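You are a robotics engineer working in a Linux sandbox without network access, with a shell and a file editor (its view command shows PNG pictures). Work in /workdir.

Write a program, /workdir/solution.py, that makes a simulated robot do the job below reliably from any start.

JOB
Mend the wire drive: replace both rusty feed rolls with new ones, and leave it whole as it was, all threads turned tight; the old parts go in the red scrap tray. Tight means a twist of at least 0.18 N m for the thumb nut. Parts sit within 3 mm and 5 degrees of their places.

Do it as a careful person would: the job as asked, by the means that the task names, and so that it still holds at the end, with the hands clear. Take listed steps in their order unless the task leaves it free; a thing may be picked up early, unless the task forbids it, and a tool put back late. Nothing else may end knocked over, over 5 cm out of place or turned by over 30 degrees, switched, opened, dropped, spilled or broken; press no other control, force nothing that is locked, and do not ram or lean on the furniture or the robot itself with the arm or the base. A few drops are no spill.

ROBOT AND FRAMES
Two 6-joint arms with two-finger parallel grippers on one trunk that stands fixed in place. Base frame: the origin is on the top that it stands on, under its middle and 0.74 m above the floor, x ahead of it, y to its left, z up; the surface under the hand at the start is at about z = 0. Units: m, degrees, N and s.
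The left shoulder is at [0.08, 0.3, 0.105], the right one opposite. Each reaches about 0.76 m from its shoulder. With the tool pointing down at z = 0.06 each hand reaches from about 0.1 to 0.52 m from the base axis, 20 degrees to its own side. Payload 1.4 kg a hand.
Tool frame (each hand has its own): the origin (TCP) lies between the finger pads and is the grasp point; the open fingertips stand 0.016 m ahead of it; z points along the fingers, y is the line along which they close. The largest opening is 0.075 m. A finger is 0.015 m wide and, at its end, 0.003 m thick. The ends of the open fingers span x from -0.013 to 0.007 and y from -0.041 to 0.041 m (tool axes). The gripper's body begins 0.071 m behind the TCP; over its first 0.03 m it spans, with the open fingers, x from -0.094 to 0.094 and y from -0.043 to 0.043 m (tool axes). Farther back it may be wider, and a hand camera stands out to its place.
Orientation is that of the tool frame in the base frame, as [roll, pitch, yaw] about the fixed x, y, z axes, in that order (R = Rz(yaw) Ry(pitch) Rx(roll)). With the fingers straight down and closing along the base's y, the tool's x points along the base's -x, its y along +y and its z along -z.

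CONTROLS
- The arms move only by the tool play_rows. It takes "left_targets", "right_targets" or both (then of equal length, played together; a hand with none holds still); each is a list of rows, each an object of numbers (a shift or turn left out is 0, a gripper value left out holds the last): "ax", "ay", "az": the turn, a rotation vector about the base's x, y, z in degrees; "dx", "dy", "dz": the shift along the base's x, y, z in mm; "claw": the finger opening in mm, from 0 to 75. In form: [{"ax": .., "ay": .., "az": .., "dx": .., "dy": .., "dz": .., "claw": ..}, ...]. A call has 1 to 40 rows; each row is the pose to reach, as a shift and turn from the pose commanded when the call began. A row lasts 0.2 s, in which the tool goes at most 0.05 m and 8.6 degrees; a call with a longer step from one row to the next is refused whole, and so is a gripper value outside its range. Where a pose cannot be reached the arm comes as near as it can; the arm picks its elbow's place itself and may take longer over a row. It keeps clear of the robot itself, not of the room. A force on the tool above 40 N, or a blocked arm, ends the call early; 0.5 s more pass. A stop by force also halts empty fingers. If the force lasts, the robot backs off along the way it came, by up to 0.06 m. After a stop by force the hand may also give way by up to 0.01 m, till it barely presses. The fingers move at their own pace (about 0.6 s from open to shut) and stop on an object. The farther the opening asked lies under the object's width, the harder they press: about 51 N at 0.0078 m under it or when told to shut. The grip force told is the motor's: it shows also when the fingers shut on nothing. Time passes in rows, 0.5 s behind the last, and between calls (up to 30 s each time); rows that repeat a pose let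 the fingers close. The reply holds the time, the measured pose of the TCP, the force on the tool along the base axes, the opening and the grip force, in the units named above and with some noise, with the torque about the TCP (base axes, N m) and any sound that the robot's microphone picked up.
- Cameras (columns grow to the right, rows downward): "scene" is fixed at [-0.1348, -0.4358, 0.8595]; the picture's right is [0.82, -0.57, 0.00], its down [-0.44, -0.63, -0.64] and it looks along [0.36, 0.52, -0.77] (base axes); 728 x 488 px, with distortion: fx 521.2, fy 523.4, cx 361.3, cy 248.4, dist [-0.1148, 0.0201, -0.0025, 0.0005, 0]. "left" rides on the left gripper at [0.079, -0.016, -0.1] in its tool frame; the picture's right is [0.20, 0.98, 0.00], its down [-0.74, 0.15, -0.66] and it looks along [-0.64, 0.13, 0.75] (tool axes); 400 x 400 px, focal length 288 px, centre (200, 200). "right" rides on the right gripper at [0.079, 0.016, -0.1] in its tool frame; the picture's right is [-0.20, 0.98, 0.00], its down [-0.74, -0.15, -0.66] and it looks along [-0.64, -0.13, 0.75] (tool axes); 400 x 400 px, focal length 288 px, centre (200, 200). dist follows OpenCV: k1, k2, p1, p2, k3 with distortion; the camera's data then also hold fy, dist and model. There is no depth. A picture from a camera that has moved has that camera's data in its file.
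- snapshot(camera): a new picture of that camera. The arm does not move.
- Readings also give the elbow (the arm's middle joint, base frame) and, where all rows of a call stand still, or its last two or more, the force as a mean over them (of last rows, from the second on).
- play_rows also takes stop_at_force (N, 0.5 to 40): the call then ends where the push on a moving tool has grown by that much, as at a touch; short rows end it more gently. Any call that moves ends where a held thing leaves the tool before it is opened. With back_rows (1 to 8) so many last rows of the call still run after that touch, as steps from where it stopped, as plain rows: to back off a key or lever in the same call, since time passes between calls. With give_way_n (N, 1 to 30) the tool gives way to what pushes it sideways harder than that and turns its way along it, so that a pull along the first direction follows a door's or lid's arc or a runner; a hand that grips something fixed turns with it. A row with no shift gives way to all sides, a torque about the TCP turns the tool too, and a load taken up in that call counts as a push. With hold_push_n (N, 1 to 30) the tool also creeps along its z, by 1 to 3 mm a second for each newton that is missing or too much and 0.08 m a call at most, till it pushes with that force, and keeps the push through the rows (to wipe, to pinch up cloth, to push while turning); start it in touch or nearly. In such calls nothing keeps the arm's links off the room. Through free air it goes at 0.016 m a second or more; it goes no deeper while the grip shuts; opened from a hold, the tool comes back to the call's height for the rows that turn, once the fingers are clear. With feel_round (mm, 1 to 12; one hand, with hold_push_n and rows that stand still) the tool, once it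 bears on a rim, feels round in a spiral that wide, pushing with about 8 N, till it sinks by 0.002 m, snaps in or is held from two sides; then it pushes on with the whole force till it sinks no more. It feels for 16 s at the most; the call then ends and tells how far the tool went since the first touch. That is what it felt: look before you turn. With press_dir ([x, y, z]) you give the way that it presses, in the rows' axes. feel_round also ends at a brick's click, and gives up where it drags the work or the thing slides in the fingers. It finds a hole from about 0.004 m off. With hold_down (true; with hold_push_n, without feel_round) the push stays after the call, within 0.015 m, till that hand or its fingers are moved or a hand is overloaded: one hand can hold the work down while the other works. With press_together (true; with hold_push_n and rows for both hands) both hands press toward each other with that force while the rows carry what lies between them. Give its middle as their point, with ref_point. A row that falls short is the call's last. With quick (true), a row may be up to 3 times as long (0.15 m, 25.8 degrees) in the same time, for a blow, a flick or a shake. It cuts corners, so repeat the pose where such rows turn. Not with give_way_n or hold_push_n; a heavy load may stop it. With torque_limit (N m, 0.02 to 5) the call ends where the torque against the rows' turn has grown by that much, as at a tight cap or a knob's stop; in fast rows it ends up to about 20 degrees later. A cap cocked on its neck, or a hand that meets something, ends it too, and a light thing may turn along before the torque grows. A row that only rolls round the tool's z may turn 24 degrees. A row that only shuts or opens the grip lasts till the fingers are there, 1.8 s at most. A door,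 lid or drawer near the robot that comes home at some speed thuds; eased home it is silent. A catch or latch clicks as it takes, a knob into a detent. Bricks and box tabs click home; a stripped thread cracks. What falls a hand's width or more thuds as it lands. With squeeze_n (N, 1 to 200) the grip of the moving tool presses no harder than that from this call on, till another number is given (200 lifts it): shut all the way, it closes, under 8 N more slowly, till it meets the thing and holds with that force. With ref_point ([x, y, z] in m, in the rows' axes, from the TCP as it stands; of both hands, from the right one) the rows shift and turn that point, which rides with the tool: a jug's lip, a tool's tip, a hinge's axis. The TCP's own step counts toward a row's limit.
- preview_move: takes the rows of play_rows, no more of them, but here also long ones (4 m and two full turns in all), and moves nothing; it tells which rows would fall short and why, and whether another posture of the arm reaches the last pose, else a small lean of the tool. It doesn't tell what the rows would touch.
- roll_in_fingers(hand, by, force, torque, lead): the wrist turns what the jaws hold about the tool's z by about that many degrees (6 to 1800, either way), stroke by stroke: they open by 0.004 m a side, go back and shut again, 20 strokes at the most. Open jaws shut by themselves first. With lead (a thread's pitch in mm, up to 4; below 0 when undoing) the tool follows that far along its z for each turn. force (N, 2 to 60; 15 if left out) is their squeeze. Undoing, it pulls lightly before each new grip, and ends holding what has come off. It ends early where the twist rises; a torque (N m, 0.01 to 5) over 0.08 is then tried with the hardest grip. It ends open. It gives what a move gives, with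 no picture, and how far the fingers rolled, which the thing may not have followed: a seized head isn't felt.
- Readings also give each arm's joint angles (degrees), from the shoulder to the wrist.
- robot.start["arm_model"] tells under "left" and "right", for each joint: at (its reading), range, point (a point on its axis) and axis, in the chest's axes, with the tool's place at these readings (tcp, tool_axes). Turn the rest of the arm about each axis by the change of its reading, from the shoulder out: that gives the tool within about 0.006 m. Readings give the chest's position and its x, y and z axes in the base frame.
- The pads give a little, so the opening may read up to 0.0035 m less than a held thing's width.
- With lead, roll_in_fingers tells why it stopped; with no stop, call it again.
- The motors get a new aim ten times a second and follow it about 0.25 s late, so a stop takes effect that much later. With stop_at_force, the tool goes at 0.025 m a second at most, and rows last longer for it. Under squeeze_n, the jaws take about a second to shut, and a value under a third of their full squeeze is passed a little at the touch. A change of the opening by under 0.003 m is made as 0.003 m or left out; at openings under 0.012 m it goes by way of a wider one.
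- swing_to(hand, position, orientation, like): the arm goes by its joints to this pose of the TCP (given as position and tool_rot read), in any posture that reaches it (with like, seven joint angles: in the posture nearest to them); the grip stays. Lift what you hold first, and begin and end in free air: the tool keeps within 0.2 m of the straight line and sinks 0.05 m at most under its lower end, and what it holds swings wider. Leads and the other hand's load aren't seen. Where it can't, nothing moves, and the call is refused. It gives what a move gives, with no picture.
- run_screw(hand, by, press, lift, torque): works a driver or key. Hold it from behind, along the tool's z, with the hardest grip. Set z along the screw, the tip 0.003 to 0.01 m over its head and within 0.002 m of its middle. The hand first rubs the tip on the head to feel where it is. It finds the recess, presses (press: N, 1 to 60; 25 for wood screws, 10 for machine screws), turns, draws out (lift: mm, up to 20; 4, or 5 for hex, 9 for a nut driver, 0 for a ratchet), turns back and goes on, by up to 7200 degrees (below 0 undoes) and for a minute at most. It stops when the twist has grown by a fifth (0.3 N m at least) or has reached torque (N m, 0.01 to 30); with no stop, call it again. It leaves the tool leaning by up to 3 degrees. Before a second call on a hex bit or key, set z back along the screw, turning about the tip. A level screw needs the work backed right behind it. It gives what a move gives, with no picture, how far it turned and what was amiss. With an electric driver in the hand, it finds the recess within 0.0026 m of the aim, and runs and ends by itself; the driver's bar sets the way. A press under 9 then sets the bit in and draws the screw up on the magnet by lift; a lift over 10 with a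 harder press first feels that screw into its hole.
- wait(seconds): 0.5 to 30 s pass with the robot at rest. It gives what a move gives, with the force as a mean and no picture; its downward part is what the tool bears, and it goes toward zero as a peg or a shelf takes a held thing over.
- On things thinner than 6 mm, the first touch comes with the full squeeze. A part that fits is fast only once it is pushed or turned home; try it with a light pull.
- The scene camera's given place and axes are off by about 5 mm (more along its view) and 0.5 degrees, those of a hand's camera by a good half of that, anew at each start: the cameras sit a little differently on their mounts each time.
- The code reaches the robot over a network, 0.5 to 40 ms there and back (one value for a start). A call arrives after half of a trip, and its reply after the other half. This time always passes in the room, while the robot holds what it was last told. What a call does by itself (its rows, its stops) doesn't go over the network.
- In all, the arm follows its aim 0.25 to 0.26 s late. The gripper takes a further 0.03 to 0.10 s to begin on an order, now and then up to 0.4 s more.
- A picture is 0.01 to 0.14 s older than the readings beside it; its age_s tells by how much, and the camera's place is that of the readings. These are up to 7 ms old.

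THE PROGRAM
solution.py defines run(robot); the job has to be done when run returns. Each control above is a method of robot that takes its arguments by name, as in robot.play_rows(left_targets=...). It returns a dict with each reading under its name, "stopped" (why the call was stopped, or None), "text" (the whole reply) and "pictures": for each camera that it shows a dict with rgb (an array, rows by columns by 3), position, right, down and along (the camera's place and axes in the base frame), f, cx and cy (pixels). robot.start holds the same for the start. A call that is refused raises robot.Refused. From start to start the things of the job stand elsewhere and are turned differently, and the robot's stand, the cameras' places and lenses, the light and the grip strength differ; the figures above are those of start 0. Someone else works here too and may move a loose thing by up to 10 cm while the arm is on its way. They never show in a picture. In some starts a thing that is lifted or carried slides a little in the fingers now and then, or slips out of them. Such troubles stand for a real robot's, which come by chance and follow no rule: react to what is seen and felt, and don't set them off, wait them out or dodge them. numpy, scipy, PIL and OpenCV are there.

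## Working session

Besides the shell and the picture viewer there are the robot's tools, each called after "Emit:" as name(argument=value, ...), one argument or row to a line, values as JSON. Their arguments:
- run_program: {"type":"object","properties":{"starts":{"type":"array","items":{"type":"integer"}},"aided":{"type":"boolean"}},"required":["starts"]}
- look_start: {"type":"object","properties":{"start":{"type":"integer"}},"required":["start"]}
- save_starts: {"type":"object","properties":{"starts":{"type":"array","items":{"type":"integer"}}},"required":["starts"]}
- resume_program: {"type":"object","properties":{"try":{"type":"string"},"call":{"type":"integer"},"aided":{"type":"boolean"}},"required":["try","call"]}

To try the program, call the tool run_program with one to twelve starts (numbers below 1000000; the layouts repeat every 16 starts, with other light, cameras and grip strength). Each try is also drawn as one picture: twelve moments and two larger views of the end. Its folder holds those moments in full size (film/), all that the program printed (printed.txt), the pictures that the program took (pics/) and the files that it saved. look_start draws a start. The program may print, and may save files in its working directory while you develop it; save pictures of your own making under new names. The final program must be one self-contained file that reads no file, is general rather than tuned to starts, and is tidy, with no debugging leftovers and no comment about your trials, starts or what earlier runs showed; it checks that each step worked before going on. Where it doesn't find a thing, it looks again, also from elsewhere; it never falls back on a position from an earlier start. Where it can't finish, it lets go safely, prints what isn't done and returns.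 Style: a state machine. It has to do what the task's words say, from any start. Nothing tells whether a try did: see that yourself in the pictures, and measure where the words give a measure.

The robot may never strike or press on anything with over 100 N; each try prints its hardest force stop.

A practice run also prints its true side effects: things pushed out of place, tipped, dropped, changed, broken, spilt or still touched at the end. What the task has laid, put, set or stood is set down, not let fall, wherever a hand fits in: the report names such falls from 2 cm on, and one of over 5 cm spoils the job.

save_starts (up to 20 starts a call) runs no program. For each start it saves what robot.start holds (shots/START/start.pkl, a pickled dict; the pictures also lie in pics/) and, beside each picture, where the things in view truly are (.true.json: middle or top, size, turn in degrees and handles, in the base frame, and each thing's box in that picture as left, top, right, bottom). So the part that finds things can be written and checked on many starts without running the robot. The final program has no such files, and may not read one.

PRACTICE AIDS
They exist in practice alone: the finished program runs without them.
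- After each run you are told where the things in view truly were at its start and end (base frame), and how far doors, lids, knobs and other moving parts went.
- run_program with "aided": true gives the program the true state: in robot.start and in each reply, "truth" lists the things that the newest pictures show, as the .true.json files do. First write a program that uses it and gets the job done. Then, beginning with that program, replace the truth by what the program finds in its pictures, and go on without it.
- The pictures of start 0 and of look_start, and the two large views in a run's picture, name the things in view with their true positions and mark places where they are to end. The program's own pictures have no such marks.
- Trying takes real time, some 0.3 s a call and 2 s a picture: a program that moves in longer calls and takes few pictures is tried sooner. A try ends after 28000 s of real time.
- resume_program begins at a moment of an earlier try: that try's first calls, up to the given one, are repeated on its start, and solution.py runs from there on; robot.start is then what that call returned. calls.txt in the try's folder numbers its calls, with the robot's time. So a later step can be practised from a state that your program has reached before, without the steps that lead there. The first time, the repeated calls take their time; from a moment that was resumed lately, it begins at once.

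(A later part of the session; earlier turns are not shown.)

View /tmp/m413a.png

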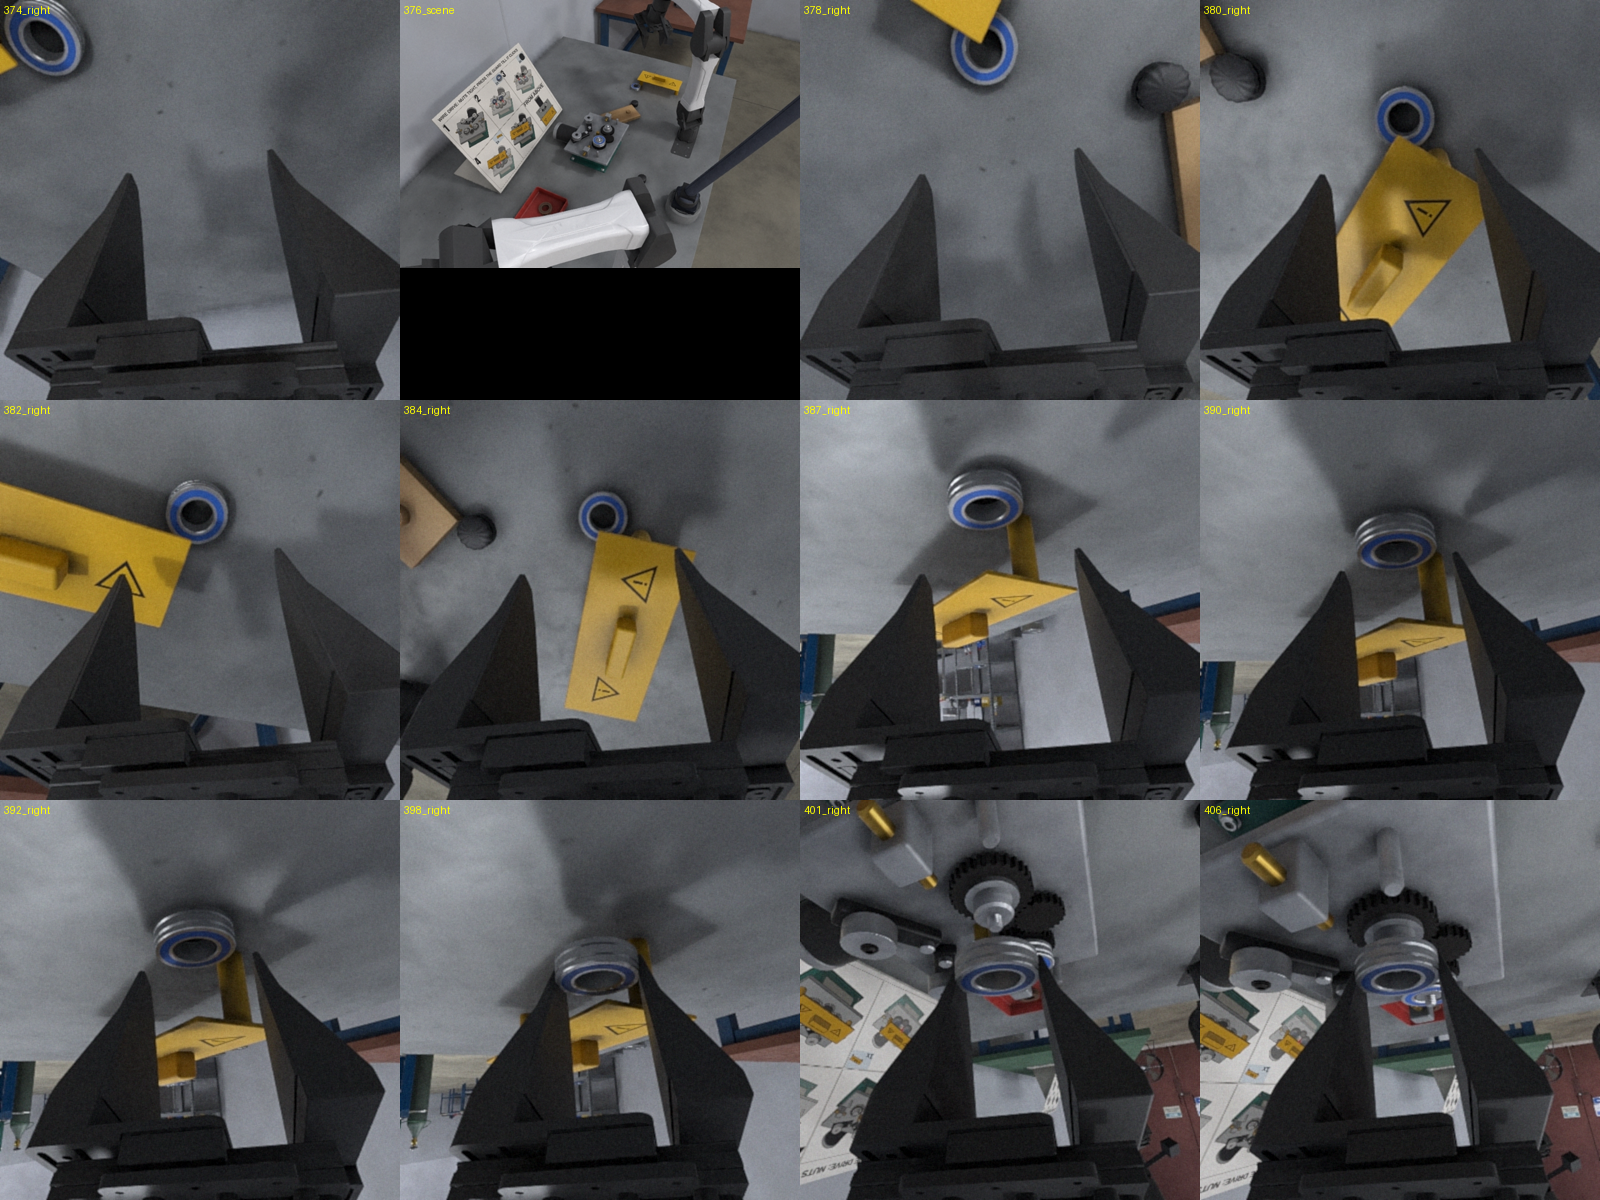

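View /tmp/m413b.png

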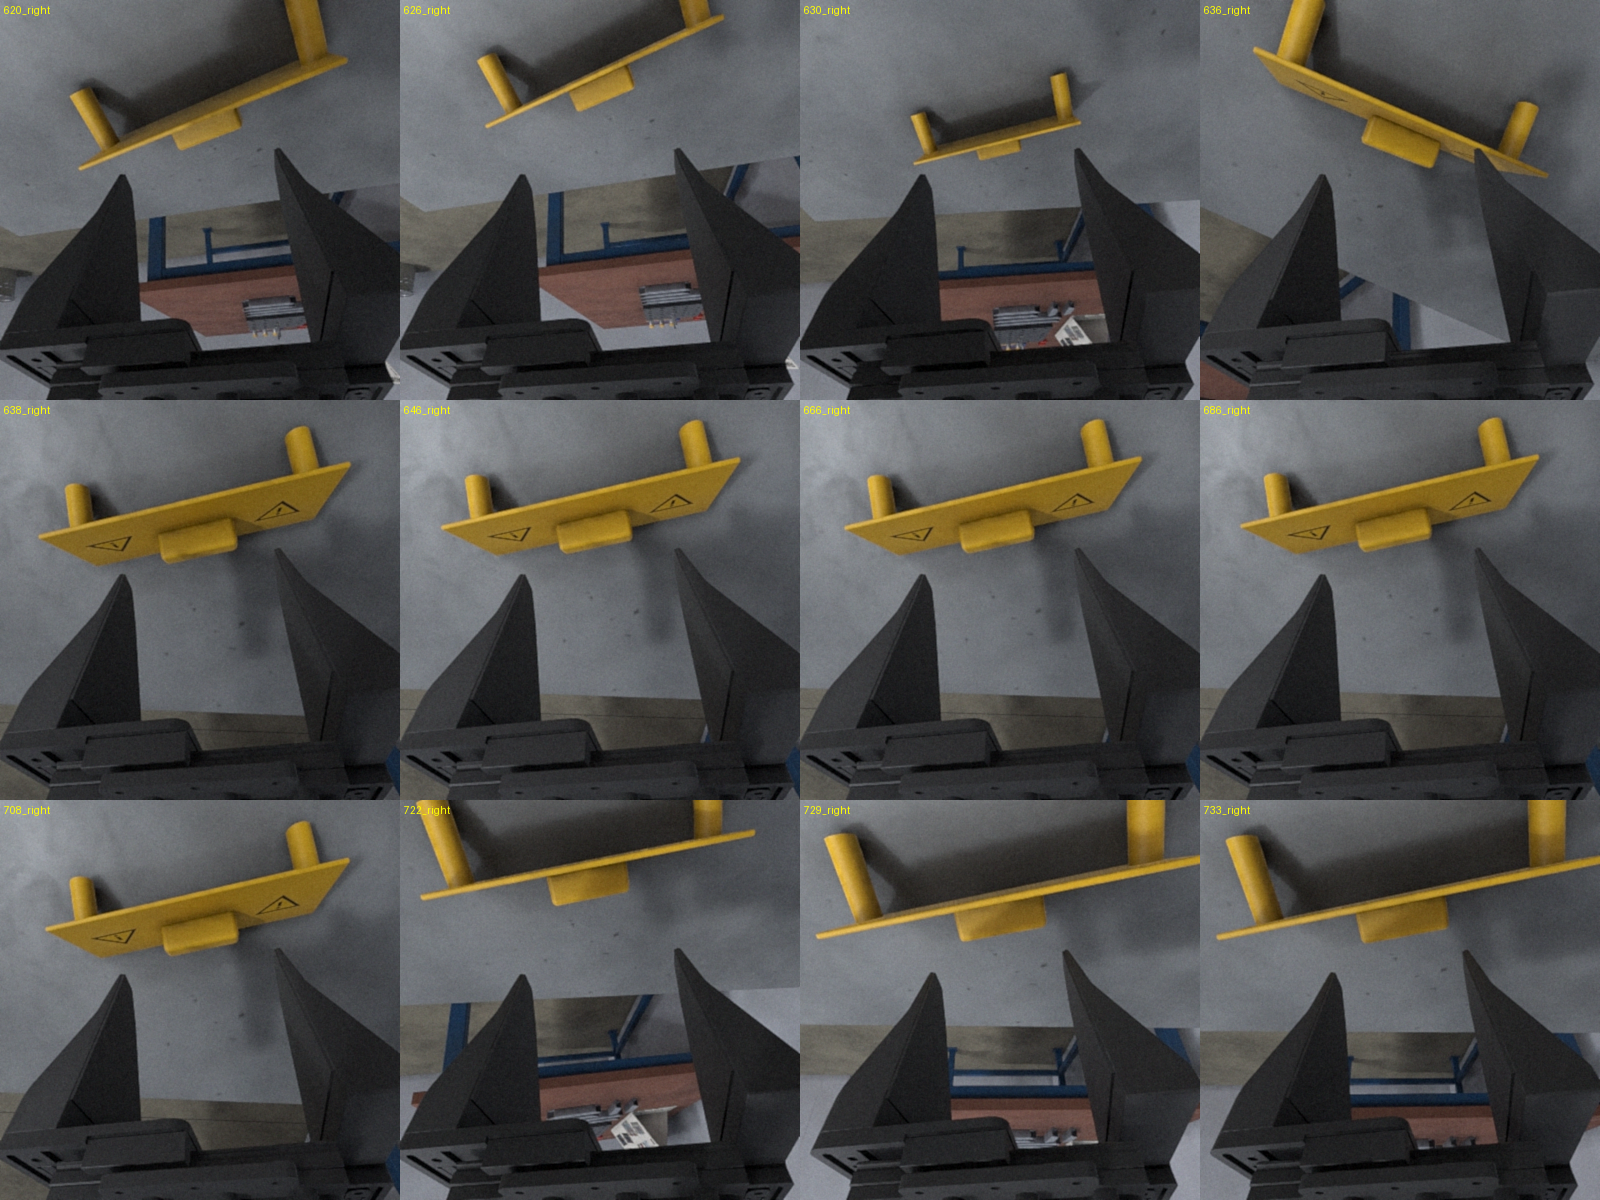

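```bash
cd /workdir; sed -n 900,1145p solution.py
```

```text
        return kind.height + 2 * MM
    return SLEEVE * MM if abs(grip[1, 3]) > 0.05 else kind.width


# ---------------------------------------------------------------------------
# The arms
# ---------------------------------------------------------------------------

class Trouble(Exception):
    """A step did not work; the job looks at the state of things and goes on from there."""


class FellShort(Trouble):
    """An arm did not go all the way: a joint is at its end, or it would meet the robot itself."""


class Chain:
    """An arm's kinematics, for many postures at once.  The elbow is kept from stretching out."""

    STRAIGHTEST = np.radians(34)

    def __init__(self, model, chest):
        self.used = [i for i, (low, high) in enumerate(model["range"]) if high > low]
        self.home = np.radians(model["at"])[self.used]
        self.limits = np.radians(model["range"])[self.used].T
        self.limits[0, 2] = max(self.limits[0, 2], self.STRAIGHTEST)
        self.points = apply(chest, np.array(model["point"])[self.used])
        self.axes = unit(np.array(model["axis"])[self.used]) @ chest[:3, :3].T
        self.tool = chest @ pose(model["tcp"], Rotation.from_matrix(np.transpose(model["tool_axes"])).as_matrix())

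    def forward(self, postures):
        """The tool poses, and for each joint the motion that it gives to the base's origin."""
        T = np.tile(np.eye(4), (len(postures), 1, 1))
        twists = np.zeros((len(postures), 6, len(self.used)))
        for i, (point, axis) in enumerate(zip(self.points, self.axes)):
            twists[:, 3:, i] = T[:, :3, :3] @ axis
            twists[:, :3, i] = np.cross(T[:, :3, :3] @ point + T[:, :3, 3], twists[:, 3:, i])
            step = np.tile(np.eye(4), (len(postures), 1, 1))
            step[:, :3, :3] = turn(np.outer(postures[:, i] - self.home[i], axis))
            step[:, :3, 3] = point - step[:, :3, :3] @ point
            T = T @ step
        return T @ self.tool, twists

    def solve(self, goals, seed, limits):
        """The postures nearest to the goals, place before direction, and by how much they miss (m).

        A joint that would go beyond its limit is held there, and the step is reckoned anew without it.
        """
        postures = np.clip(np.broadcast_to(seed, (len(goals), len(self.used))), *limits)
        for weight in [0.2] * 14 + [0.02] * 8:
            T, twists = self.forward(postures)
            error = np.c_[goals[:, :3, 3] - T[:, :3, 3],
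                          weight * rotvec(goals[:, :3, :3] @ T[:, :3, :3].transpose(0, 2, 1))]
            miss = np.linalg.norm(error * ([1] * 3 + [0.1 / weight] * 3), axis=1)
            if miss.max() < 1e-5:
                break
            J = np.concatenate([twists[:, :3] + np.cross(twists[:, 3:], T[:, :3, 3:], axis=1),
                                weight * twists[:, 3:]], axis=1)
            step = pull = np.einsum("nij,ni->nj", J, error)
            stuck = np.zeros(postures.shape, bool)
            for _ in range(3):
                stuck |= (postures <= limits[0]) & (step < 0) | (postures >= limits[1]) & (step > 0)
                free = J * ~stuck[:, None]
                step = np.linalg.solve(free.transpose(0, 2, 1) @ free + (0.02 * weight) ** 2 * np.eye(J.shape[2]),
                                       (pull * ~stuck)[..., None])[..., 0]
            step /= np.maximum(1, np.abs(step).max(1, keepdims=True) / 0.5)
            postures = np.clip(postures + step, *limits)
        return postures, miss


def between(a, b, shift_step, turn_step=7.0):
    """The poses after a, up to b, on the straight way."""
    shift, spin = b[:3, 3] - a[:3, 3], rotvec(b[:3, :3] @ a[:3, :3].T)
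    n = int(max(1, np.ceil(np.linalg.norm(shift) / shift_step), np.ceil(np.degrees(np.linalg.norm(spin)) / turn_step)))
    return [pose(a[:3, 3] + k / n * shift, turn(k / n * spin) @ a[:3, :3]) for k in range(1, n + 1)]


class Arm:
    """One arm.  Its poses are true ones: the motors' readings with the joints' errors taken out."""

    def __init__(self, robot, side):
        start = robot.start
        self.robot, self.side = robot, side
        self.model = start["arm_model"][side]
        self.chest = pose(start["chest position"], np.transpose(start["chest axes"]))
        self.drawn = Chain(self.model, self.chest)
        self.calibrate(np.zeros(6), np.zeros(3))
        self.mount = nominal_mount(side)
        self.held, self.grip, self.span = None, None, 0.0
        self.sees_drive = False
        self.heard = set()
        self.take_in(start)
        self.forget_aim()

    def calibrate(self, offsets, foot_shift):
        self.offsets = offsets
        self.chain = Chain(self.model, shifted(self.chest, foot_shift))
        self.foot = flat(self.chain.points[0])

    def take_in(self, reply):
        self.reply = reply
        rpy = reply[self.side + "_tool_rot"]
        self.reading = pose(reply[self.side + "_position"], Rotation.from_euler("xyz", rpy, degrees=True).as_matrix())
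        told = np.radians(reply[self.side + "_joint angles"])[self.chain.used]
        self.joints = self.drawn.solve(self.reading[None], told, [told - 0.1, told + 0.1])[0][0]
        self.width = reply[self.side + "_width"]
        self.force, self.torque = np.array(reply[self.side + "_contact_force"]), np.array(reply[self.side + "_torque"])
        for line in reply["text"].splitlines():
            if line.startswith("heard"):
                self.heard.update(re.findall("[a-z]+", line))

    def forget_aim(self):
        self.aim, self.wanted, self.trim = self.reading, self.joints, np.zeros(6)

    @property
    def posture(self):
        return self.joints + self.offsets

    @property
    def pose(self):
        return self.chain.forward(self.posture[None])[0][0]

    @property
    def goal(self):
        """Where the tool was last sent."""
        return self.chain.forward((self.wanted + self.offsets)[None])[0][0]

    @property
    def lag(self):
        return self.pose[:3, 3] - self.goal[:3, 3]

    @property
    def camera(self):
        return self.pose @ self.mount

    @property
    def grips(self):
        """Whether the fingers stand as far apart as the thing that they are to hold is wide."""
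        return self.span - 5 * MM < self.width < self.span + 3 * MM

    def solve(self, goals, seed=None, spare=1.0):
        limits = self.chain.limits + self.offsets + np.radians([[spare], [-spare]])
        return self.chain.solve(np.asarray(goals), self.wanted + self.offsets if seed is None else seed, limits)

    def play(self, postures, claw=None, **options):
        """Moves through the postures, with the fingers going to the opening claw.  Only a torque_limit may stop it."""
        wanted = np.asarray(postures) - self.offsets
        aims = [pose(T[:3, 3] + self.trim[:3], turn(self.trim[3:]) @ T[:3, :3]) for T in self.drawn.forward(wanted)[0]]
        turn_step = 24 if "quick" in options else 8.4
        steps = [T for a, b in zip([self.aim] + aims, aims) for T in between(a, b, 0.048, turn_step)]
        for first in range(0, len(steps), 40):
            rows = []
            for T in steps[first:first + 40]:
                move = np.r_[(T[:3, 3] - self.aim[:3, 3]) / MM, np.degrees(rotvec(T[:3, :3] @ self.aim[:3, :3].T))]
                rows.append(dict(zip(("dx", "dy", "dz", "ax", "ay", "az"), move.tolist())))
                if claw is not None:
                    rows[-1]["claw"] = float(claw / MM)
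            self.take_in(self.robot.play_rows(**{self.side + "_targets": rows}, **options))
            self.aim = T
            if self.reply["stopped"]:
                self.forget_aim()
                if "torque_limit" in options and "torque" in self.reply["stopped"]:
                    return
                raise Trouble(self.reply["stopped"])
            if "out of reach" in self.reply["text"]:
                self.forget_aim()
                raise FellShort("the %s hand fell short on its way" % self.side)
        self.wanted = wanted[-1]
        if self.held and not self.grips:
            raise Trouble("the %s has slipped from the fingers" % self.held.kind.name)

    def go(self, postures, claw=None):
        """Moves along a way.  Where the arm falls short, it goes a little way back."""
        try:
            self.play(postures, claw)
        except FellShort:
            gone = np.abs(postures - self.posture).max(1).argmin()
            self.play(postures[max(gone - 2, 0)::-1][:3])
            raise

    def follow(self, goals, seeds=None, **options):
        """Moves through tool poses.  At the end of its reach the tool leans, but it keeps to their places."""
        postures = self.solve(goals, seeds)[0]
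        reached = self.chain.forward(postures)[0]
        jumps = np.abs(np.diff(postures, axis=0, prepend=[self.wanted + self.offsets]))
        if np.abs(reached - goals)[:, :3, 3].max() > 4 * MM or jumps.max() > np.radians(30):
            raise Trouble("the %s arm can't follow that way" % self.side)
        self.play(postures, **options)

    def line(self, goal, step=0.02, **options):
        self.follow(between(self.goal, goal, step), **options)

    def shift(self, shift, step=0.01, **options):
        self.line(shifted(self.goal, shift), step, **options)

    def rise(self, height, step=0.01):
        """Goes up by that height, or as far as the arm reaches.  Gives the height gained."""
        start = self.goal
        goals = np.array(between(start, shifted(start, height * UP), step))
        postures = self.solve(goals, spare=2.0)[0]
        reached = np.abs(self.chain.forward(postures)[0] - goals)[:, :3, 3].max(1) < 4 * MM
        with contextlib.suppress(FellShort):
            self.play([self.wanted + self.offsets, *postures[np.logical_and.accumulate(reached)]])
        return self.goal[2, 3] - start[2, 3]

    def upright(self, point, yaw):
        """The tool's pose with the fingers straight down at a point; yaw counts from the line from the foot."""
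        return pose(point, downward(heading(point - self.foot) + yaw)) @ pose(-PINCH)

    def yaw_of(self, T):
        return wrap(heading(-T[:3, 0]) - heading(apply(T, PINCH) - self.foot))

    def twist(self, yaw, lead=0.0, step=15.0, **options):
        """Turns the upright tool about its fingertips to that yaw, following a thread of that lead."""
        point, first = apply(self.goal, PINCH), self.yaw_of(self.goal)
        yaws = np.linspace(first, yaw, int(abs(yaw - first) / step) + 2)[1:]
        goals = [self.upright(point + lead * (y - first) / 360 * UP, y) for y in yaws]
        self.follow(goals, self.chain.home, **options, **({"quick": True} if step > 8 else {}))

    def stay(self, rows=1, **options):
        self.play([self.wanted + self.offsets] * rows, **options)

    def relax(self):
        """Takes the aim back to where the tool is, so that it no longer presses."""
        self.play([self.posture])

    def correct(self, level, upright):
        """Aims beyond the goal by what the soft joints lack.  False if that is within the given bounds."""
        error = np.r_[-self.lag, rotvec(self.goal[:3, :3] @ self.pose[:3, :3].T)]
        error[2] *= abs(error[2]) > upright
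        if not error[2] and max(np.linalg.norm(error[:2]), 0.05 * np.linalg.norm(error[3:])) < level:
            return False
        most = np.r_[[12 * MM] * 3, np.radians([3] * 3)]
        self.trim = np.clip(self.trim + 0.8 * error, -most, most)
        return True

    def steady(self, level, upright=2 * MM, tries=5):
        for _ in range(tries):
            if not self.correct(level, upright):
                return
            self.stay()

    def picture(self):
        picture = Picture(self.robot.snapshot(camera=self.side)["pictures"][self.side])
        mask_gripper(picture, self.mount, self.width)
        return picture
```

```bash
cd /workdir; sed -n 1205,1425p solution.py; sed -n 2258,2530p solution.py
```

```text
        for arm, errors in zip(self.arms, self.errors):
            arm.calibrate(errors[:6] + errors[6:12], errors[12:])


# ---------------------------------------------------------------------------
# Planning
# ---------------------------------------------------------------------------

def clearance(poses, hull, obstacles):
    """For each tool pose: the least room left beyond what is needed, and how cramped it is.

    More is needed far from the fingertips, and deep down beside a tall obstacle.
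    """
    points = apply_all(poses, hull)
    needed = 0.06 * np.maximum(np.linalg.norm(hull - PINCH, axis=1) - 0.025, 0)
    least, cramped = np.ones(len(poses)), np.zeros(len(poses))
    low, high = points.min((0, 1)), points.max((0, 1))
    for solid in obstacles:
        middle = solid.frame[:3, 3]
        near = np.linalg.norm(solid.size) + 0.06
        if gap(np.clip(middle, low, high), middle) < near and low[2] < middle[2] + near:
            room = solid.distance(points) - needed - 0.06 * np.clip(middle[2] - points[..., 2], 0, 0.08)
            least = np.minimum(least, room.min(1))
            cramped += np.exp(-np.maximum(room, -0.01) / (0.003 + needed)).max(1) ** 2
    return least, np.sqrt(cramped)


def past_mast(arm, swings, reach):
    """How near an arm comes to the robot's mast when it is swung inward by swings and reaches that far."""
    foot, ways = np.abs(arm.foot[:2]) * [1, -1], np.c_[np.cos(swings), np.sin(swings)]
    return np.linalg.norm(foot + np.clip(-ways @ foot, 0, reach - 0.05)[:, None] * ways, axis=1)


def rate(arm, goals, hull, obstacles, margin=0.0):
    """The cost of each tool pose as a place to work and to rise from (inf if it won't do)."""
    goals = np.asarray(goals)
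    postures, miss = arm.solve(goals, arm.chain.home)
    cost = np.full(len(goals), np.inf)
    fits = np.flatnonzero(miss < 0.3 * MM)
    if len(fits):
        goals, postures = goals[fits], postures[fits]
        raised_miss = arm.solve(pose(0.035 * UP) @ goals, postures)[1]
        room, cramped = clearance(goals, hull, obstacles)
        joints = np.degrees(postures - arm.offsets)
        spare = np.minimum(joints - np.degrees(arm.chain.limits[0]), np.degrees(arm.chain.limits[1]) - joints)
        strain = (np.exp(-spare / 4).sum(1) + (np.maximum(joints[:, 2] - 90, 0) / 55) ** 4
                  + ((joints[:, 4] - 90) / 100) ** 2 + (joints[:, 5] / 200) ** 2)
        reach = np.linalg.norm((goals[:, :3, 3] - arm.foot)[:, :2], axis=1)
        strain += np.exp((0.085 - past_mast(arm, postures[:, 0], reach)) / 0.006) + np.exp((0.12 - reach) / 0.008)
        total = 4 * cramped + strain + raised_miss / 0.007 + (reach / 0.45) ** 4
        cost[fits] = np.where((room > margin) & (raised_miss < 17 * MM), total, np.inf)
    return cost


def swing(a, b):
    n = int(np.ceil(np.degrees(np.abs(b - a).max()) / 6)) + 1
    return np.linspace(a, b, n + 1)[1:]


def find_way(arm, start, end, hull, obstacles, give, slant):
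    """Postures that lead from start to end: up, round by the joints, and down.  None if there is no room.

    The way may use up as much as give of the room that is kept to spare.
    Close to the arm's own foot, it goes outward by slant as it climbs.
    """
    ends = arm.chain.forward(np.array([start, end]))[0]

    def climb(k, height):
        out = flat(ends[k][:3, 3] - arm.foot)
        way = max(0.0, height - ends[k][2, 3]) * (UP + slant * unit(out) * (np.linalg.norm(out) < 0.2))
        seed = (start, end)[k]
        return np.vstack([seed, arm.solve(between(ends[k], shifted(ends[k], way), 0.02), seed, 4.0)[0]])

    best = (np.inf, None)
    allowed = min(0.0, clearance(ends, hull, obstacles)[0].min() - 2 * MM) - give
    for height in (0.0, 0.07, 0.11, 0.15, 0.18, 0.21, 0.24):
        up, down = climb(0, height), climb(1, height)[::-1]
        turned = np.r_[up[-1, :5], down[0, 5]], np.r_[down[0, :5], up[-1, 5]]
        for via in (None,) + turned:
            across = swing(up[-1], down[0]) if via is None else np.vstack([swing(up[-1], via), swing(via, down[0])])
            way = np.vstack([up[1:], across, down[1:]])
            poses = arm.chain.forward(way)[0]
            room = clearance(poses, hull, obstacles)[0]
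            travel = np.linalg.norm(np.diff(poses[:, :2, 3], axis=0, prepend=ends[:1, :2, 3]), axis=1)
            travel += 0.1 * np.abs(np.diff(way[:, 5], prepend=start[5]))
            cost = 0.002 * len(way) + 30 * travel @ np.exp(-np.maximum(room, -0.02) / 0.008)
            if room.min() > allowed and cost < best[0]:
                best = (cost, way)
    return best[1]


# ---------------------------------------------------------------------------
# What is known of the workplace
# ---------------------------------------------------------------------------

class Thing:
    """A thing sits on one of its seats, lies loose (at T), is held by an arm, or is missing."""

    def __init__(self, kind, seat=None):
        self.kind, self.seat, self.T = kind, seat, None
        self.rise = 0.0
        self.fast = seat is not None
        self.in_view = False
        self.last_seen = None
        self.fallen = False
        self.slipped = False
        self.in_the_way = False
        self.tried = []

    @property
    def on_drive(self):
        return shifted(self.kind.seats[self.seat], max(self.rise, 0.0) * UP)

    def lose(self, T, fallen=True):
        """The thing is no longer at T.  One that may have fallen must be looked at from several sides."""
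        self.T, self.last_seen, self.fallen = None, T, fallen


class Cell:
    """The arms and the things, kept up to date by every picture of a hand camera."""

    def __init__(self, robot):
        self.robot = robot
        self.arms = [Arm(robot, side) for side in ("left", "right")]
        self.calibration = Calibration(self.arms)
        self.things = [Thing(kind, seat) for kind in (GUARD, NUT, OLD_ROLL) for seat in range(len(kind.seats))]
        self.things += [Thing(kind) for kind in (NEW_ROLL, NEW_ROLL, TRAY, BOARD)]
        self.glimpses, self.overviewed = [], []

    @property
    def drive(self):
        return self.calibration.drive

    @property
    def furniture(self):
        return MAST + [disc(*arm.foot[:2] / MM, 50, 0, 350, BLACK) for arm in self.arms]

    def all(self, *kinds):
        return [thing for thing in self.things if thing.kind in kinds]

    def pose_of(self, thing):
        for arm in self.arms:
            if arm.held is thing:
                return arm.pose @ inv(arm.grip)
        if thing.seat is not None and self.drive is not None:
            return self.drive @ thing.on_drive
        return thing.T

    def resting(self, thing):
        """The thing's pose, raised out of whatever it seems to be sunk into."""
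        T = self.pose_of(thing)
        if thing.seat is not None:
            return T
        if thing.kind.radius > 0.03 and tilt_of(T) < 8 and T[2, 3] < 0.02:
            T = pose(T[:3, 3], turn_z(heading(T[:3, 0])))
        under = [s for other in self.all(TRAY, BOARD) if other is not thing and other.T is not None
                 for s in placed(other.kind.solids, other.T)]
        support = 0.02 - cast(under + [BENCH], flat(T[:3, 3]) + 0.02 * UP, -UP[None])[0][0]
        return shifted(T, max(0.0, min(support, 0.013) - T[2, 3], -apply(T, thing.kind.hull)[:, 2].min()) * UP)

    def missing(self, *kinds):
        return [thing for thing in self.all(*kinds) if self.pose_of(thing) is None]

    def solids(self, but=(), drive=True):
        solids = placed(DRIVE, self.drive) if drive and self.drive is not None else []
        for thing in self.things:
            if thing not in but and self.pose_of(thing) is not None:
                solids += placed(thing.kind.solids, self.pose_of(thing))
        return solids

    def suspected(self):
        """The room that a lost guard may take up: all round where it was, and on top of the drive."""
        solids = []
        for guard in self.missing(GUARD):
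            place = flat(guard.last_seen[:3, 3]) if guard.last_seen is not None else None
            if place is not None:
                solids.append(disc(*place[:2] / MM, 190, 0, GUARD.height / MM, YELLOW))
            if place is not None and gap(place, self.drive[:3, 3]) < 0.16:
                solids += placed(GUARD.solids, self.drive @ shifted(GUARD.seats[0], GUARD.entry * UP))
        return solids

    def obstacles(self, but=()):
        """Till the drive is found, the whole bench is taken to be as high as the drive."""
        bench = BENCH if self.drive is not None else BENCH.moved(pose(0.155 * UP))
        robot = MAST + [solid for arm in self.arms for solid in placed(ROUND_FOOT, pose(arm.foot))]
        return self.solids([*but] + [arm.held for arm in self.arms]) + self.suspected() + robot + [bench]

    def from_drive(self, points):
        return np.moveaxis(points - (self.drive[:3, 3] if self.drive is not None else AHEAD), -1, 0)

    def from_ends(self, points):
        """How far points lie inward of the bench's ends."""
        return HALF_BENCH - np.abs(self.from_drive(points)[1])

    def on_bench(self, point):
        return in_reach(point) and self.from_ends(point) > -0.015

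    def behind(self, points):
        """How far points reach into the room behind the drive, which is not surveyed and so is shunned."""
        x, y, z = self.from_drive(points)
        return np.maximum(np.minimum(x - 0.4 * z - 0.16, 0.38 - np.abs(y)).max(-1), 0)

    def rate(self, arm, goals, opening, but=(), margin=0.0):
        """The cost of tool poses among all that is known."""
        goals, hull = np.asarray(goals), hand_hull(arm.mount, opening)
        return rate(arm, goals, hull, self.obstacles(but), margin) + self.behind(apply_all(goals, hull)) / 0.02

    # Pictures

    def visible(self, arm, picture, points, but=()):
        """Which of the points the picture shows, unhidden and from near enough."""
        camera = arm.camera
        seen = apply(inv(camera), points)
        depth = cast(self.solids(but), camera[:3, 3], points - camera[:3, 3])[0]
        near = (seen[:, 2] > 0.03) & (np.linalg.norm(seen, axis=1) < 0.45)
        return picture.shows(picture.project(seen)) & near & (depth > 0.98)

    def sight(self, arm, picture, kind):
        return Sight(picture, arm.camera, kind, self.solids() + self.furniture)

    def look(self, arm):
        raise Trouble("a thumb nut does not come tight")


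# ---------------------------------------------------------------------------
# The job
# ---------------------------------------------------------------------------

class State(enum.Enum):
    PREPARE = enum.auto()
    FIND_DRIVE = enum.auto()
    FIND_BOARD = enum.auto()
    FIND_PARTS = enum.auto()
    CLEAR_DRIVE = enum.auto()
    GUARD_OFF = enum.auto()
    NUT_OFF = enum.auto()
    SCRAP_ROLL = enum.auto()
    ROLL_ON = enum.auto()
    NUT_ON = enum.auto()
    TIGHTEN = enum.auto()
    GUARD_ON = enum.auto()
    PRESS_GUARD = enum.auto()
    INSPECT = enum.auto()
    RECOVER = enum.auto()
    PUT_ASIDE = enum.auto()
    GIVE_UP = enum.auto()
    REPORT = enum.auto()
    DONE = enum.auto()


class Job:
    """The state machine.  Each state is the method of its name, and gives the next state."""

    TRIES = 12
    SEARCHES = 3

    def __init__(self, robot):
        self.robot = robot
        self.cell = Cell(robot)
        self.hands = Fitter(self.cell)
        self.guard, self.tray = self.cell.all(GUARD, TRAY)
        self.troubles = dict.fromkeys(State, 0)
        self.vain_searches = 0
        self.state = State.PREPARE

    def run(self):
        while self.state is not State.DONE:
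            try:
                self.state = getattr(self, self.state.name.lower())()
            except (Trouble, self.robot.Refused) as trouble:
                print("%s: %s" % (self.state.name, trouble))
                self.troubles[self.state] += 1
                self.state = State.RECOVER if self.troubles[self.state] < self.TRIES else State.GIVE_UP

    def seated(self, kind):
        return {thing.seat: thing for thing in self.cell.all(kind) if thing.seat is not None}

    def loose(self, kind):
        return [thing for thing in self.cell.all(kind) if thing.seat is None]

    def slack(self, kind):
        return [thing for thing in self.seated(kind).values() if not thing.fast]

    def is_scrapped(self, roll):
        """Whether a roll lies in the tray, or lay there when it was last made out."""
        T = roll.last_seen if roll in self.cell.missing(OLD_ROLL) and not roll.fallen else roll.T
        if T is None or self.tray.T is None:
            return False
        return (np.abs(apply(inv(self.tray.T) @ T, OLD_ROLL.middle)) < [0.053, 0.073, 0.031]).all()

    def to_scrap(self):
        """A roll that has only slipped into the tray is still to be laid there."""
        return [roll for roll in self.cell.all(OLD_ROLL)
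                if not self.is_scrapped(roll) or roll.slipped and roll.T is not None]

    def wanted(self):
        """The things to be searched for, the largest first."""
        missing = [thing for thing in self.cell.missing(TRAY, *PARTS)
                   if thing.kind is not OLD_ROLL or not self.is_scrapped(thing)]
        return sorted(missing, key=lambda thing: -thing.kind.radius)

    def in_the_way(self):
        return [thing for thing in self.cell.all(GUARD, NUT, NEW_ROLL) if thing.in_the_way]

    def next_step(self):
        cell = self.cell
        if cell.drive is None:
            return State.FIND_DRIVE
        if self.wanted():
            return State.FIND_PARTS
        if any(arm.held for arm in cell.arms):
            return State.PUT_ASIDE
        if self.in_the_way():
            return State.CLEAR_DRIVE
        if self.seated(OLD_ROLL) and self.seated(GUARD):
            return State.GUARD_OFF
        if set(self.seated(NUT)) & set(self.seated(OLD_ROLL)):
            return State.NUT_OFF
        if self.to_scrap():
            return State.SCRAP_ROLL
        if self.loose(NEW_ROLL) or self.slack(NEW_ROLL):
            return State.ROLL_ON
        if self.slack(NUT):
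            return State.TIGHTEN
        if self.loose(NUT):
            return State.NUT_ON
        if self.loose(GUARD):
            return State.GUARD_ON
        return State.INSPECT if self.guard.fast else State.PRESS_GUARD

    def prepare(self):
        for arm in self.cell.arms:
            mount, agreement = measure_mount(Picture(self.robot.start["pictures"][arm.side]), arm.side, arm.width)
            if agreement > 0.5:
                arm.mount = mount
        return State.FIND_DRIVE

    def find_drive(self):
        cell, hands = self.cell, self.hands
        for arm in cell.arms:
            hands.travel(arm, hands.rest_pose(arm))
        if not any(cell.drive is not None for _ in hands.sweep(GUARD, GUARD_SEAT * MM + GUARD.top, AHEAD)):
            return self.searched_in_vain("wire drive")
        for arm in sorted(cell.arms, key=lambda arm: arm is not hands.working):
            middle = apply(cell.drive, [0.02, 0, 0.1])
            for off in (0, 50, -50):
                hands.view(middle, [arm], [self.guard], heading(middle - arm.foot) + off)
        return State.FIND_BOARD

    def find_board(self):
        """The job does not need the peg board, but nothing is to be set on it or knocked against it."""
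        for board in self.cell.missing(BOARD):
            self.hands.find(board)
        return self.next_step()

    def find_parts(self):
        """If a thing is nowhere to be seen, the guard may cover it.  A lost rusty roll does not hold up the rest."""
        cell, thing = self.cell, self.wanted()[0]
        if self.hands.find(thing):
            return self.next_step()
        thing.fallen = False
        if thing.kind is OLD_ROLL and self.vain_searches:
            cell.things.remove(thing)
            return self.next_step()
        if self.guard.T is not None and not self.vain_searches and not any(arm.held for arm in cell.arms):
            self.hands.move(self.guard, self.hands.seating(GUARD, 0))
        return self.searched_in_vain(thing.kind.name)

    def searched_in_vain(self, name):
        print("the %s is nowhere to be seen" % name)
        self.vain_searches += 1
        return self.next_step() if self.vain_searches < self.SEARCHES else State.GIVE_UP

    def clear_drive(self):
        thing = self.in_the_way()[0]
        self.hands.move(thing, self.hands.seating(GUARD, 0) if thing is self.guard else None)
        return self.next_step()

    def guard_off(self):
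        use = self.hands.seating(GUARD, 0)
        self.hands.park(self.hands.take(self.guard, use), use)
        return self.next_step()

    def nut_off(self):
        seat = min(set(self.seated(NUT)) & set(self.seated(OLD_ROLL)))
        arm = self.hands.unscrew(self.seated(NUT)[seat])
        self.hands.park(arm, self.hands.seating(NUT, seat))
        return self.next_step()

    def scrap_roll(self):
        cell, hands, tray = self.cell, self.hands, self.tray
        roll = min(self.to_scrap(), key=lambda roll: roll.seat is not None)
        if self.is_scrapped(roll) and (len(roll.tried) > 1 or not hands.makeshift_grip(roll)[0]):
            print("a rusty roll that slipped into the tray is left as it lies")
            roll.slipped = False
            return self.next_step()
        others = [(other.last_seen if other.T is None else other.T)[:3, 3]
                  for other in cell.all(OLD_ROLL) if self.is_scrapped(other) and other is not roll]
        spot = max((pose([0, y, 0.004]) for y in (-0.03, 0.03)),
                   key=lambda T: sum(gap((tray.T @ T)[:3, 3], other) for other in others))
        place = cell.resting(tray) @ spot

        def use(arm, lean):
            return hands.placing(arm, OLD_ROLL, grasp(OLD_ROLL, 0, lean), place)[0]

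        if all(use(arm, lean) == np.inf for arm in cell.arms for lean in OLD_ROLL.leans):
            lying = [thing for thing in cell.all(GUARD, NUT, NEW_ROLL) if thing.T is not None]
            hands.move(min(lying, key=lambda thing: gap(thing.T[:3, 3], place[:3, 3]) - thing.kind.radius))
            raise Trouble("the way to the scrap tray had to be cleared")
        arm = hands.take(roll, use)
        Z = hands.placing(arm, OLD_ROLL, arm.grip, place)[1]

        def where():
            if tray.T is None or gap((tray.T @ spot)[:3, 3], place[:3, 3]) > 0.02:
                raise Trouble("the scrap tray is not where it was")
            return tray.T @ spot @ Z

        hands.set_down(arm, where)
        return self.next_step()

    def roll_on(self):
        hands = self.hands
        roll = (self.slack(NEW_ROLL) + self.loose(NEW_ROLL))[0]
        free = {0, 1} - set(self.seated(NEW_ROLL))
        seat = roll.seat if roll.seat is not None else min(free)
        hands.put_on(hands.take(roll, hands.seating(NEW_ROLL, seat)), seat)
        return self.next_step()

    def nut_on(self):
        hands = self.hands
        seat = min({0, 1} - set(self.seated(NUT)))
        foot = hands.stroke(seat)[0].foot
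        nut = min(self.loose(NUT), key=lambda nut: gap(nut.T[:3, 3], foot))
        hands.screw_on(hands.take(nut, hands.seating(NUT, seat)), seat)
        return self.next_step()

    def tighten(self):
        self.hands.tighten(self.slack(NUT)[0])
        return self.next_step()

    def guard_on(self):
        self.hands.put_on(self.hands.take(self.guard, self.hands.seating(GUARD, 0)), 0)
        return self.next_step()

    def press_guard(self):
        self.guard.fast = any(self.hands.press_home(self.guard, off) for off in (0.0, 0.016, -0.016))
        if not self.guard.fast:
            self.guard_on()
            raise Trouble("the guard did not click home and was put on anew")
        return self.next_step()

    def inspect(self):
        cell, hands = self.cell, self.hands
        hands.view(self.tray.T[:3, 3], but=[self.tray] + cell.all(OLD_ROLL))
        for roll in cell.missing(OLD_ROLL):
            roll.fallen = True
            hands.find(roll)
        if self.next_step() is not State.INSPECT:
            raise Trouble("the scrap is not as it was left")
        hands.rest()
        return State.REPORT

    def recover(self):
        if self.hands.working:
            self.hands.back_off(self.hands.working)
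        return self.next_step()

    def put_aside(self):
        for arm in self.cell.arms:
            if arm.held:
                self.hands.park(arm)
        return self.next_step()

    def give_up(self):
        for step in (self.recover, self.put_aside, self.hands.empty, self.hands.rest):
            try:
                step()
            except (Trouble, self.robot.Refused) as trouble:
                print("GIVE_UP: %s" % trouble)
        return State.REPORT

    def report(self):
        counts = {"rusty rolls in the tray": (sum(self.is_scrapped(roll) for roll in self.cell.all(OLD_ROLL)), 2),
                  "new rolls on their shafts": (sum(roll.fast for roll in self.cell.all(NEW_ROLL)), 2),
                  "thumb nuts tight": (sum(nut.fast for nut in self.cell.all(NUT)), 2),
                  "guard clicked home": (self.guard.fast, 1)}
        for name, (done, due) in counts.items():
            print("%s: %s, %d of %d" % ("done" if done == due else "NOT DONE", name, done, due))
        return State.DONE


def run(robot):
    Job(robot).run()
```

```bash
cd /workdir; cat dev/mk.sh; ls dev; cat dev/final.py; sed -n 630,665p runs/064_start413/calls.txt | head -5; awk 'NR>=585 && NR<=612' runs/064_start413/calls.txt
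```

```text
#!/bin/bash
cd /workdir; cat src/[0-9]*.py dev/dbg.py ${1:+dev/$1.py} > solution.py; python3 -c "import ast;ast.parse(open('/workdir/solution.py').read())"
a.py
b.py
ba.py
base.py
c.py
c1.png
c2.png
c3.png
cam.py
chk.py
crop.py
ctx.sh
d.py
dbg.py
dry.py
e1.py
e2.py
e3.py
e4.py
e5.py
e6.py
e7.py
e8.py
ed.py
ev.sh
f1.py
falls.pkl
final.py
fing.pkl
fing.py
g.sh
g1.py
kin.py
lib.py
m.png
m0.png
m1.png
m2.png
m3.png
mc.py
mc2.py
mc3.py
mc_a.txt
mc_b.txt
mk.sh
model0.py
mont.py
nstates.txt
o.png
o1.txt
o2.txt
off.py
ortho.py
p1.pkl
p1.py
p2.py
pic.py
r1.py
r2.py
r3.py
rows.py
seq.py
shots.py
solution_clean_033.py
solution_clean_054.py
solution_clean_057.py
solution_clean_059.py
solution_clean_063.py
sum.sh
t1.py
t10.py
t11.py
t12.py
t13.py
t14.py
t15.py
t16.py
t17.py
t18.py
t19.py
t2.py
t20.py
t21.py
t22.py
t23.py
t24.py
t25.py
t3.py
t30.py
t31.py
t32.py
t33.py
t34.py
t35.py
t4.py
t40.py
t41.py
t42.py
t43.py
t44.py
t45.py
t46.py
t5.py
t6.py
t7.py
t8.py
t9.py
tri.py
views.pkl
w1.py
w2.py
w3.py
w4.py
w5.py
w6.py
x1.py
x10.py
x11.py
x12.py
x2.py
x3.py
x4.py
x5.py
x6.py
x7.py
x8.py
x9.py
"""Builds the clean solution.py"""
import glob,re,ast
text=''.join(open(f).read() for f in sorted(glob.glob('/workdir/src/[0-9]*.py')))
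text='\n'.join(l for l in text.split('\n') if not l.endswith('# DBG')).rstrip('\n')+'\n'
text=re.sub(r'\n{4,}','\n\n\n',text)
ast.parse(text)
assert not re.search(r'\b(note|keep|checkpoint|against_truth|mmdeg|nut_truth)\(|FITS|truth',text)
open('/workdir/solution.py','w').write(text)
print(len(text.split('\n')),'lines; longest',max(map(len,text.split('\n'))))
630 999.1 s play_rows
631 999.8 s play_rows
632 1000.5 s play_rows
633 1001.2 s play_rows
634 1002.2 s play_rows
585 918.5 s play_rows
586 918.5 s snapshot
587 925.6 s play_rows
588 925.6 s snapshot
589 926.6 s play_rows
590 927.5 s play_rows
591 928.2 s play_rows
592 928.9 s play_rows
593 929.6 s play_rows
594 930.5 s play_rows
595 932.1 s play_rows
596 932.1 s snapshot
597 934.8 s play_rows
598 934.8 s snapshot
599 938.6 s play_rows
600 938.6 s snapshot
601 945.9 s play_rows
602 945.9 s snapshot
603 948.3 s play_rows
604 948.3 s snapshot
605 953.3 s play_rows
606 953.3 s snapshot
607 961.2 s play_rows
608 961.2 s snapshot
609 962.4 s play_rows
610 963.3 s play_rows
611 964.0 s play_rows
612 964.7 s play_rows
```

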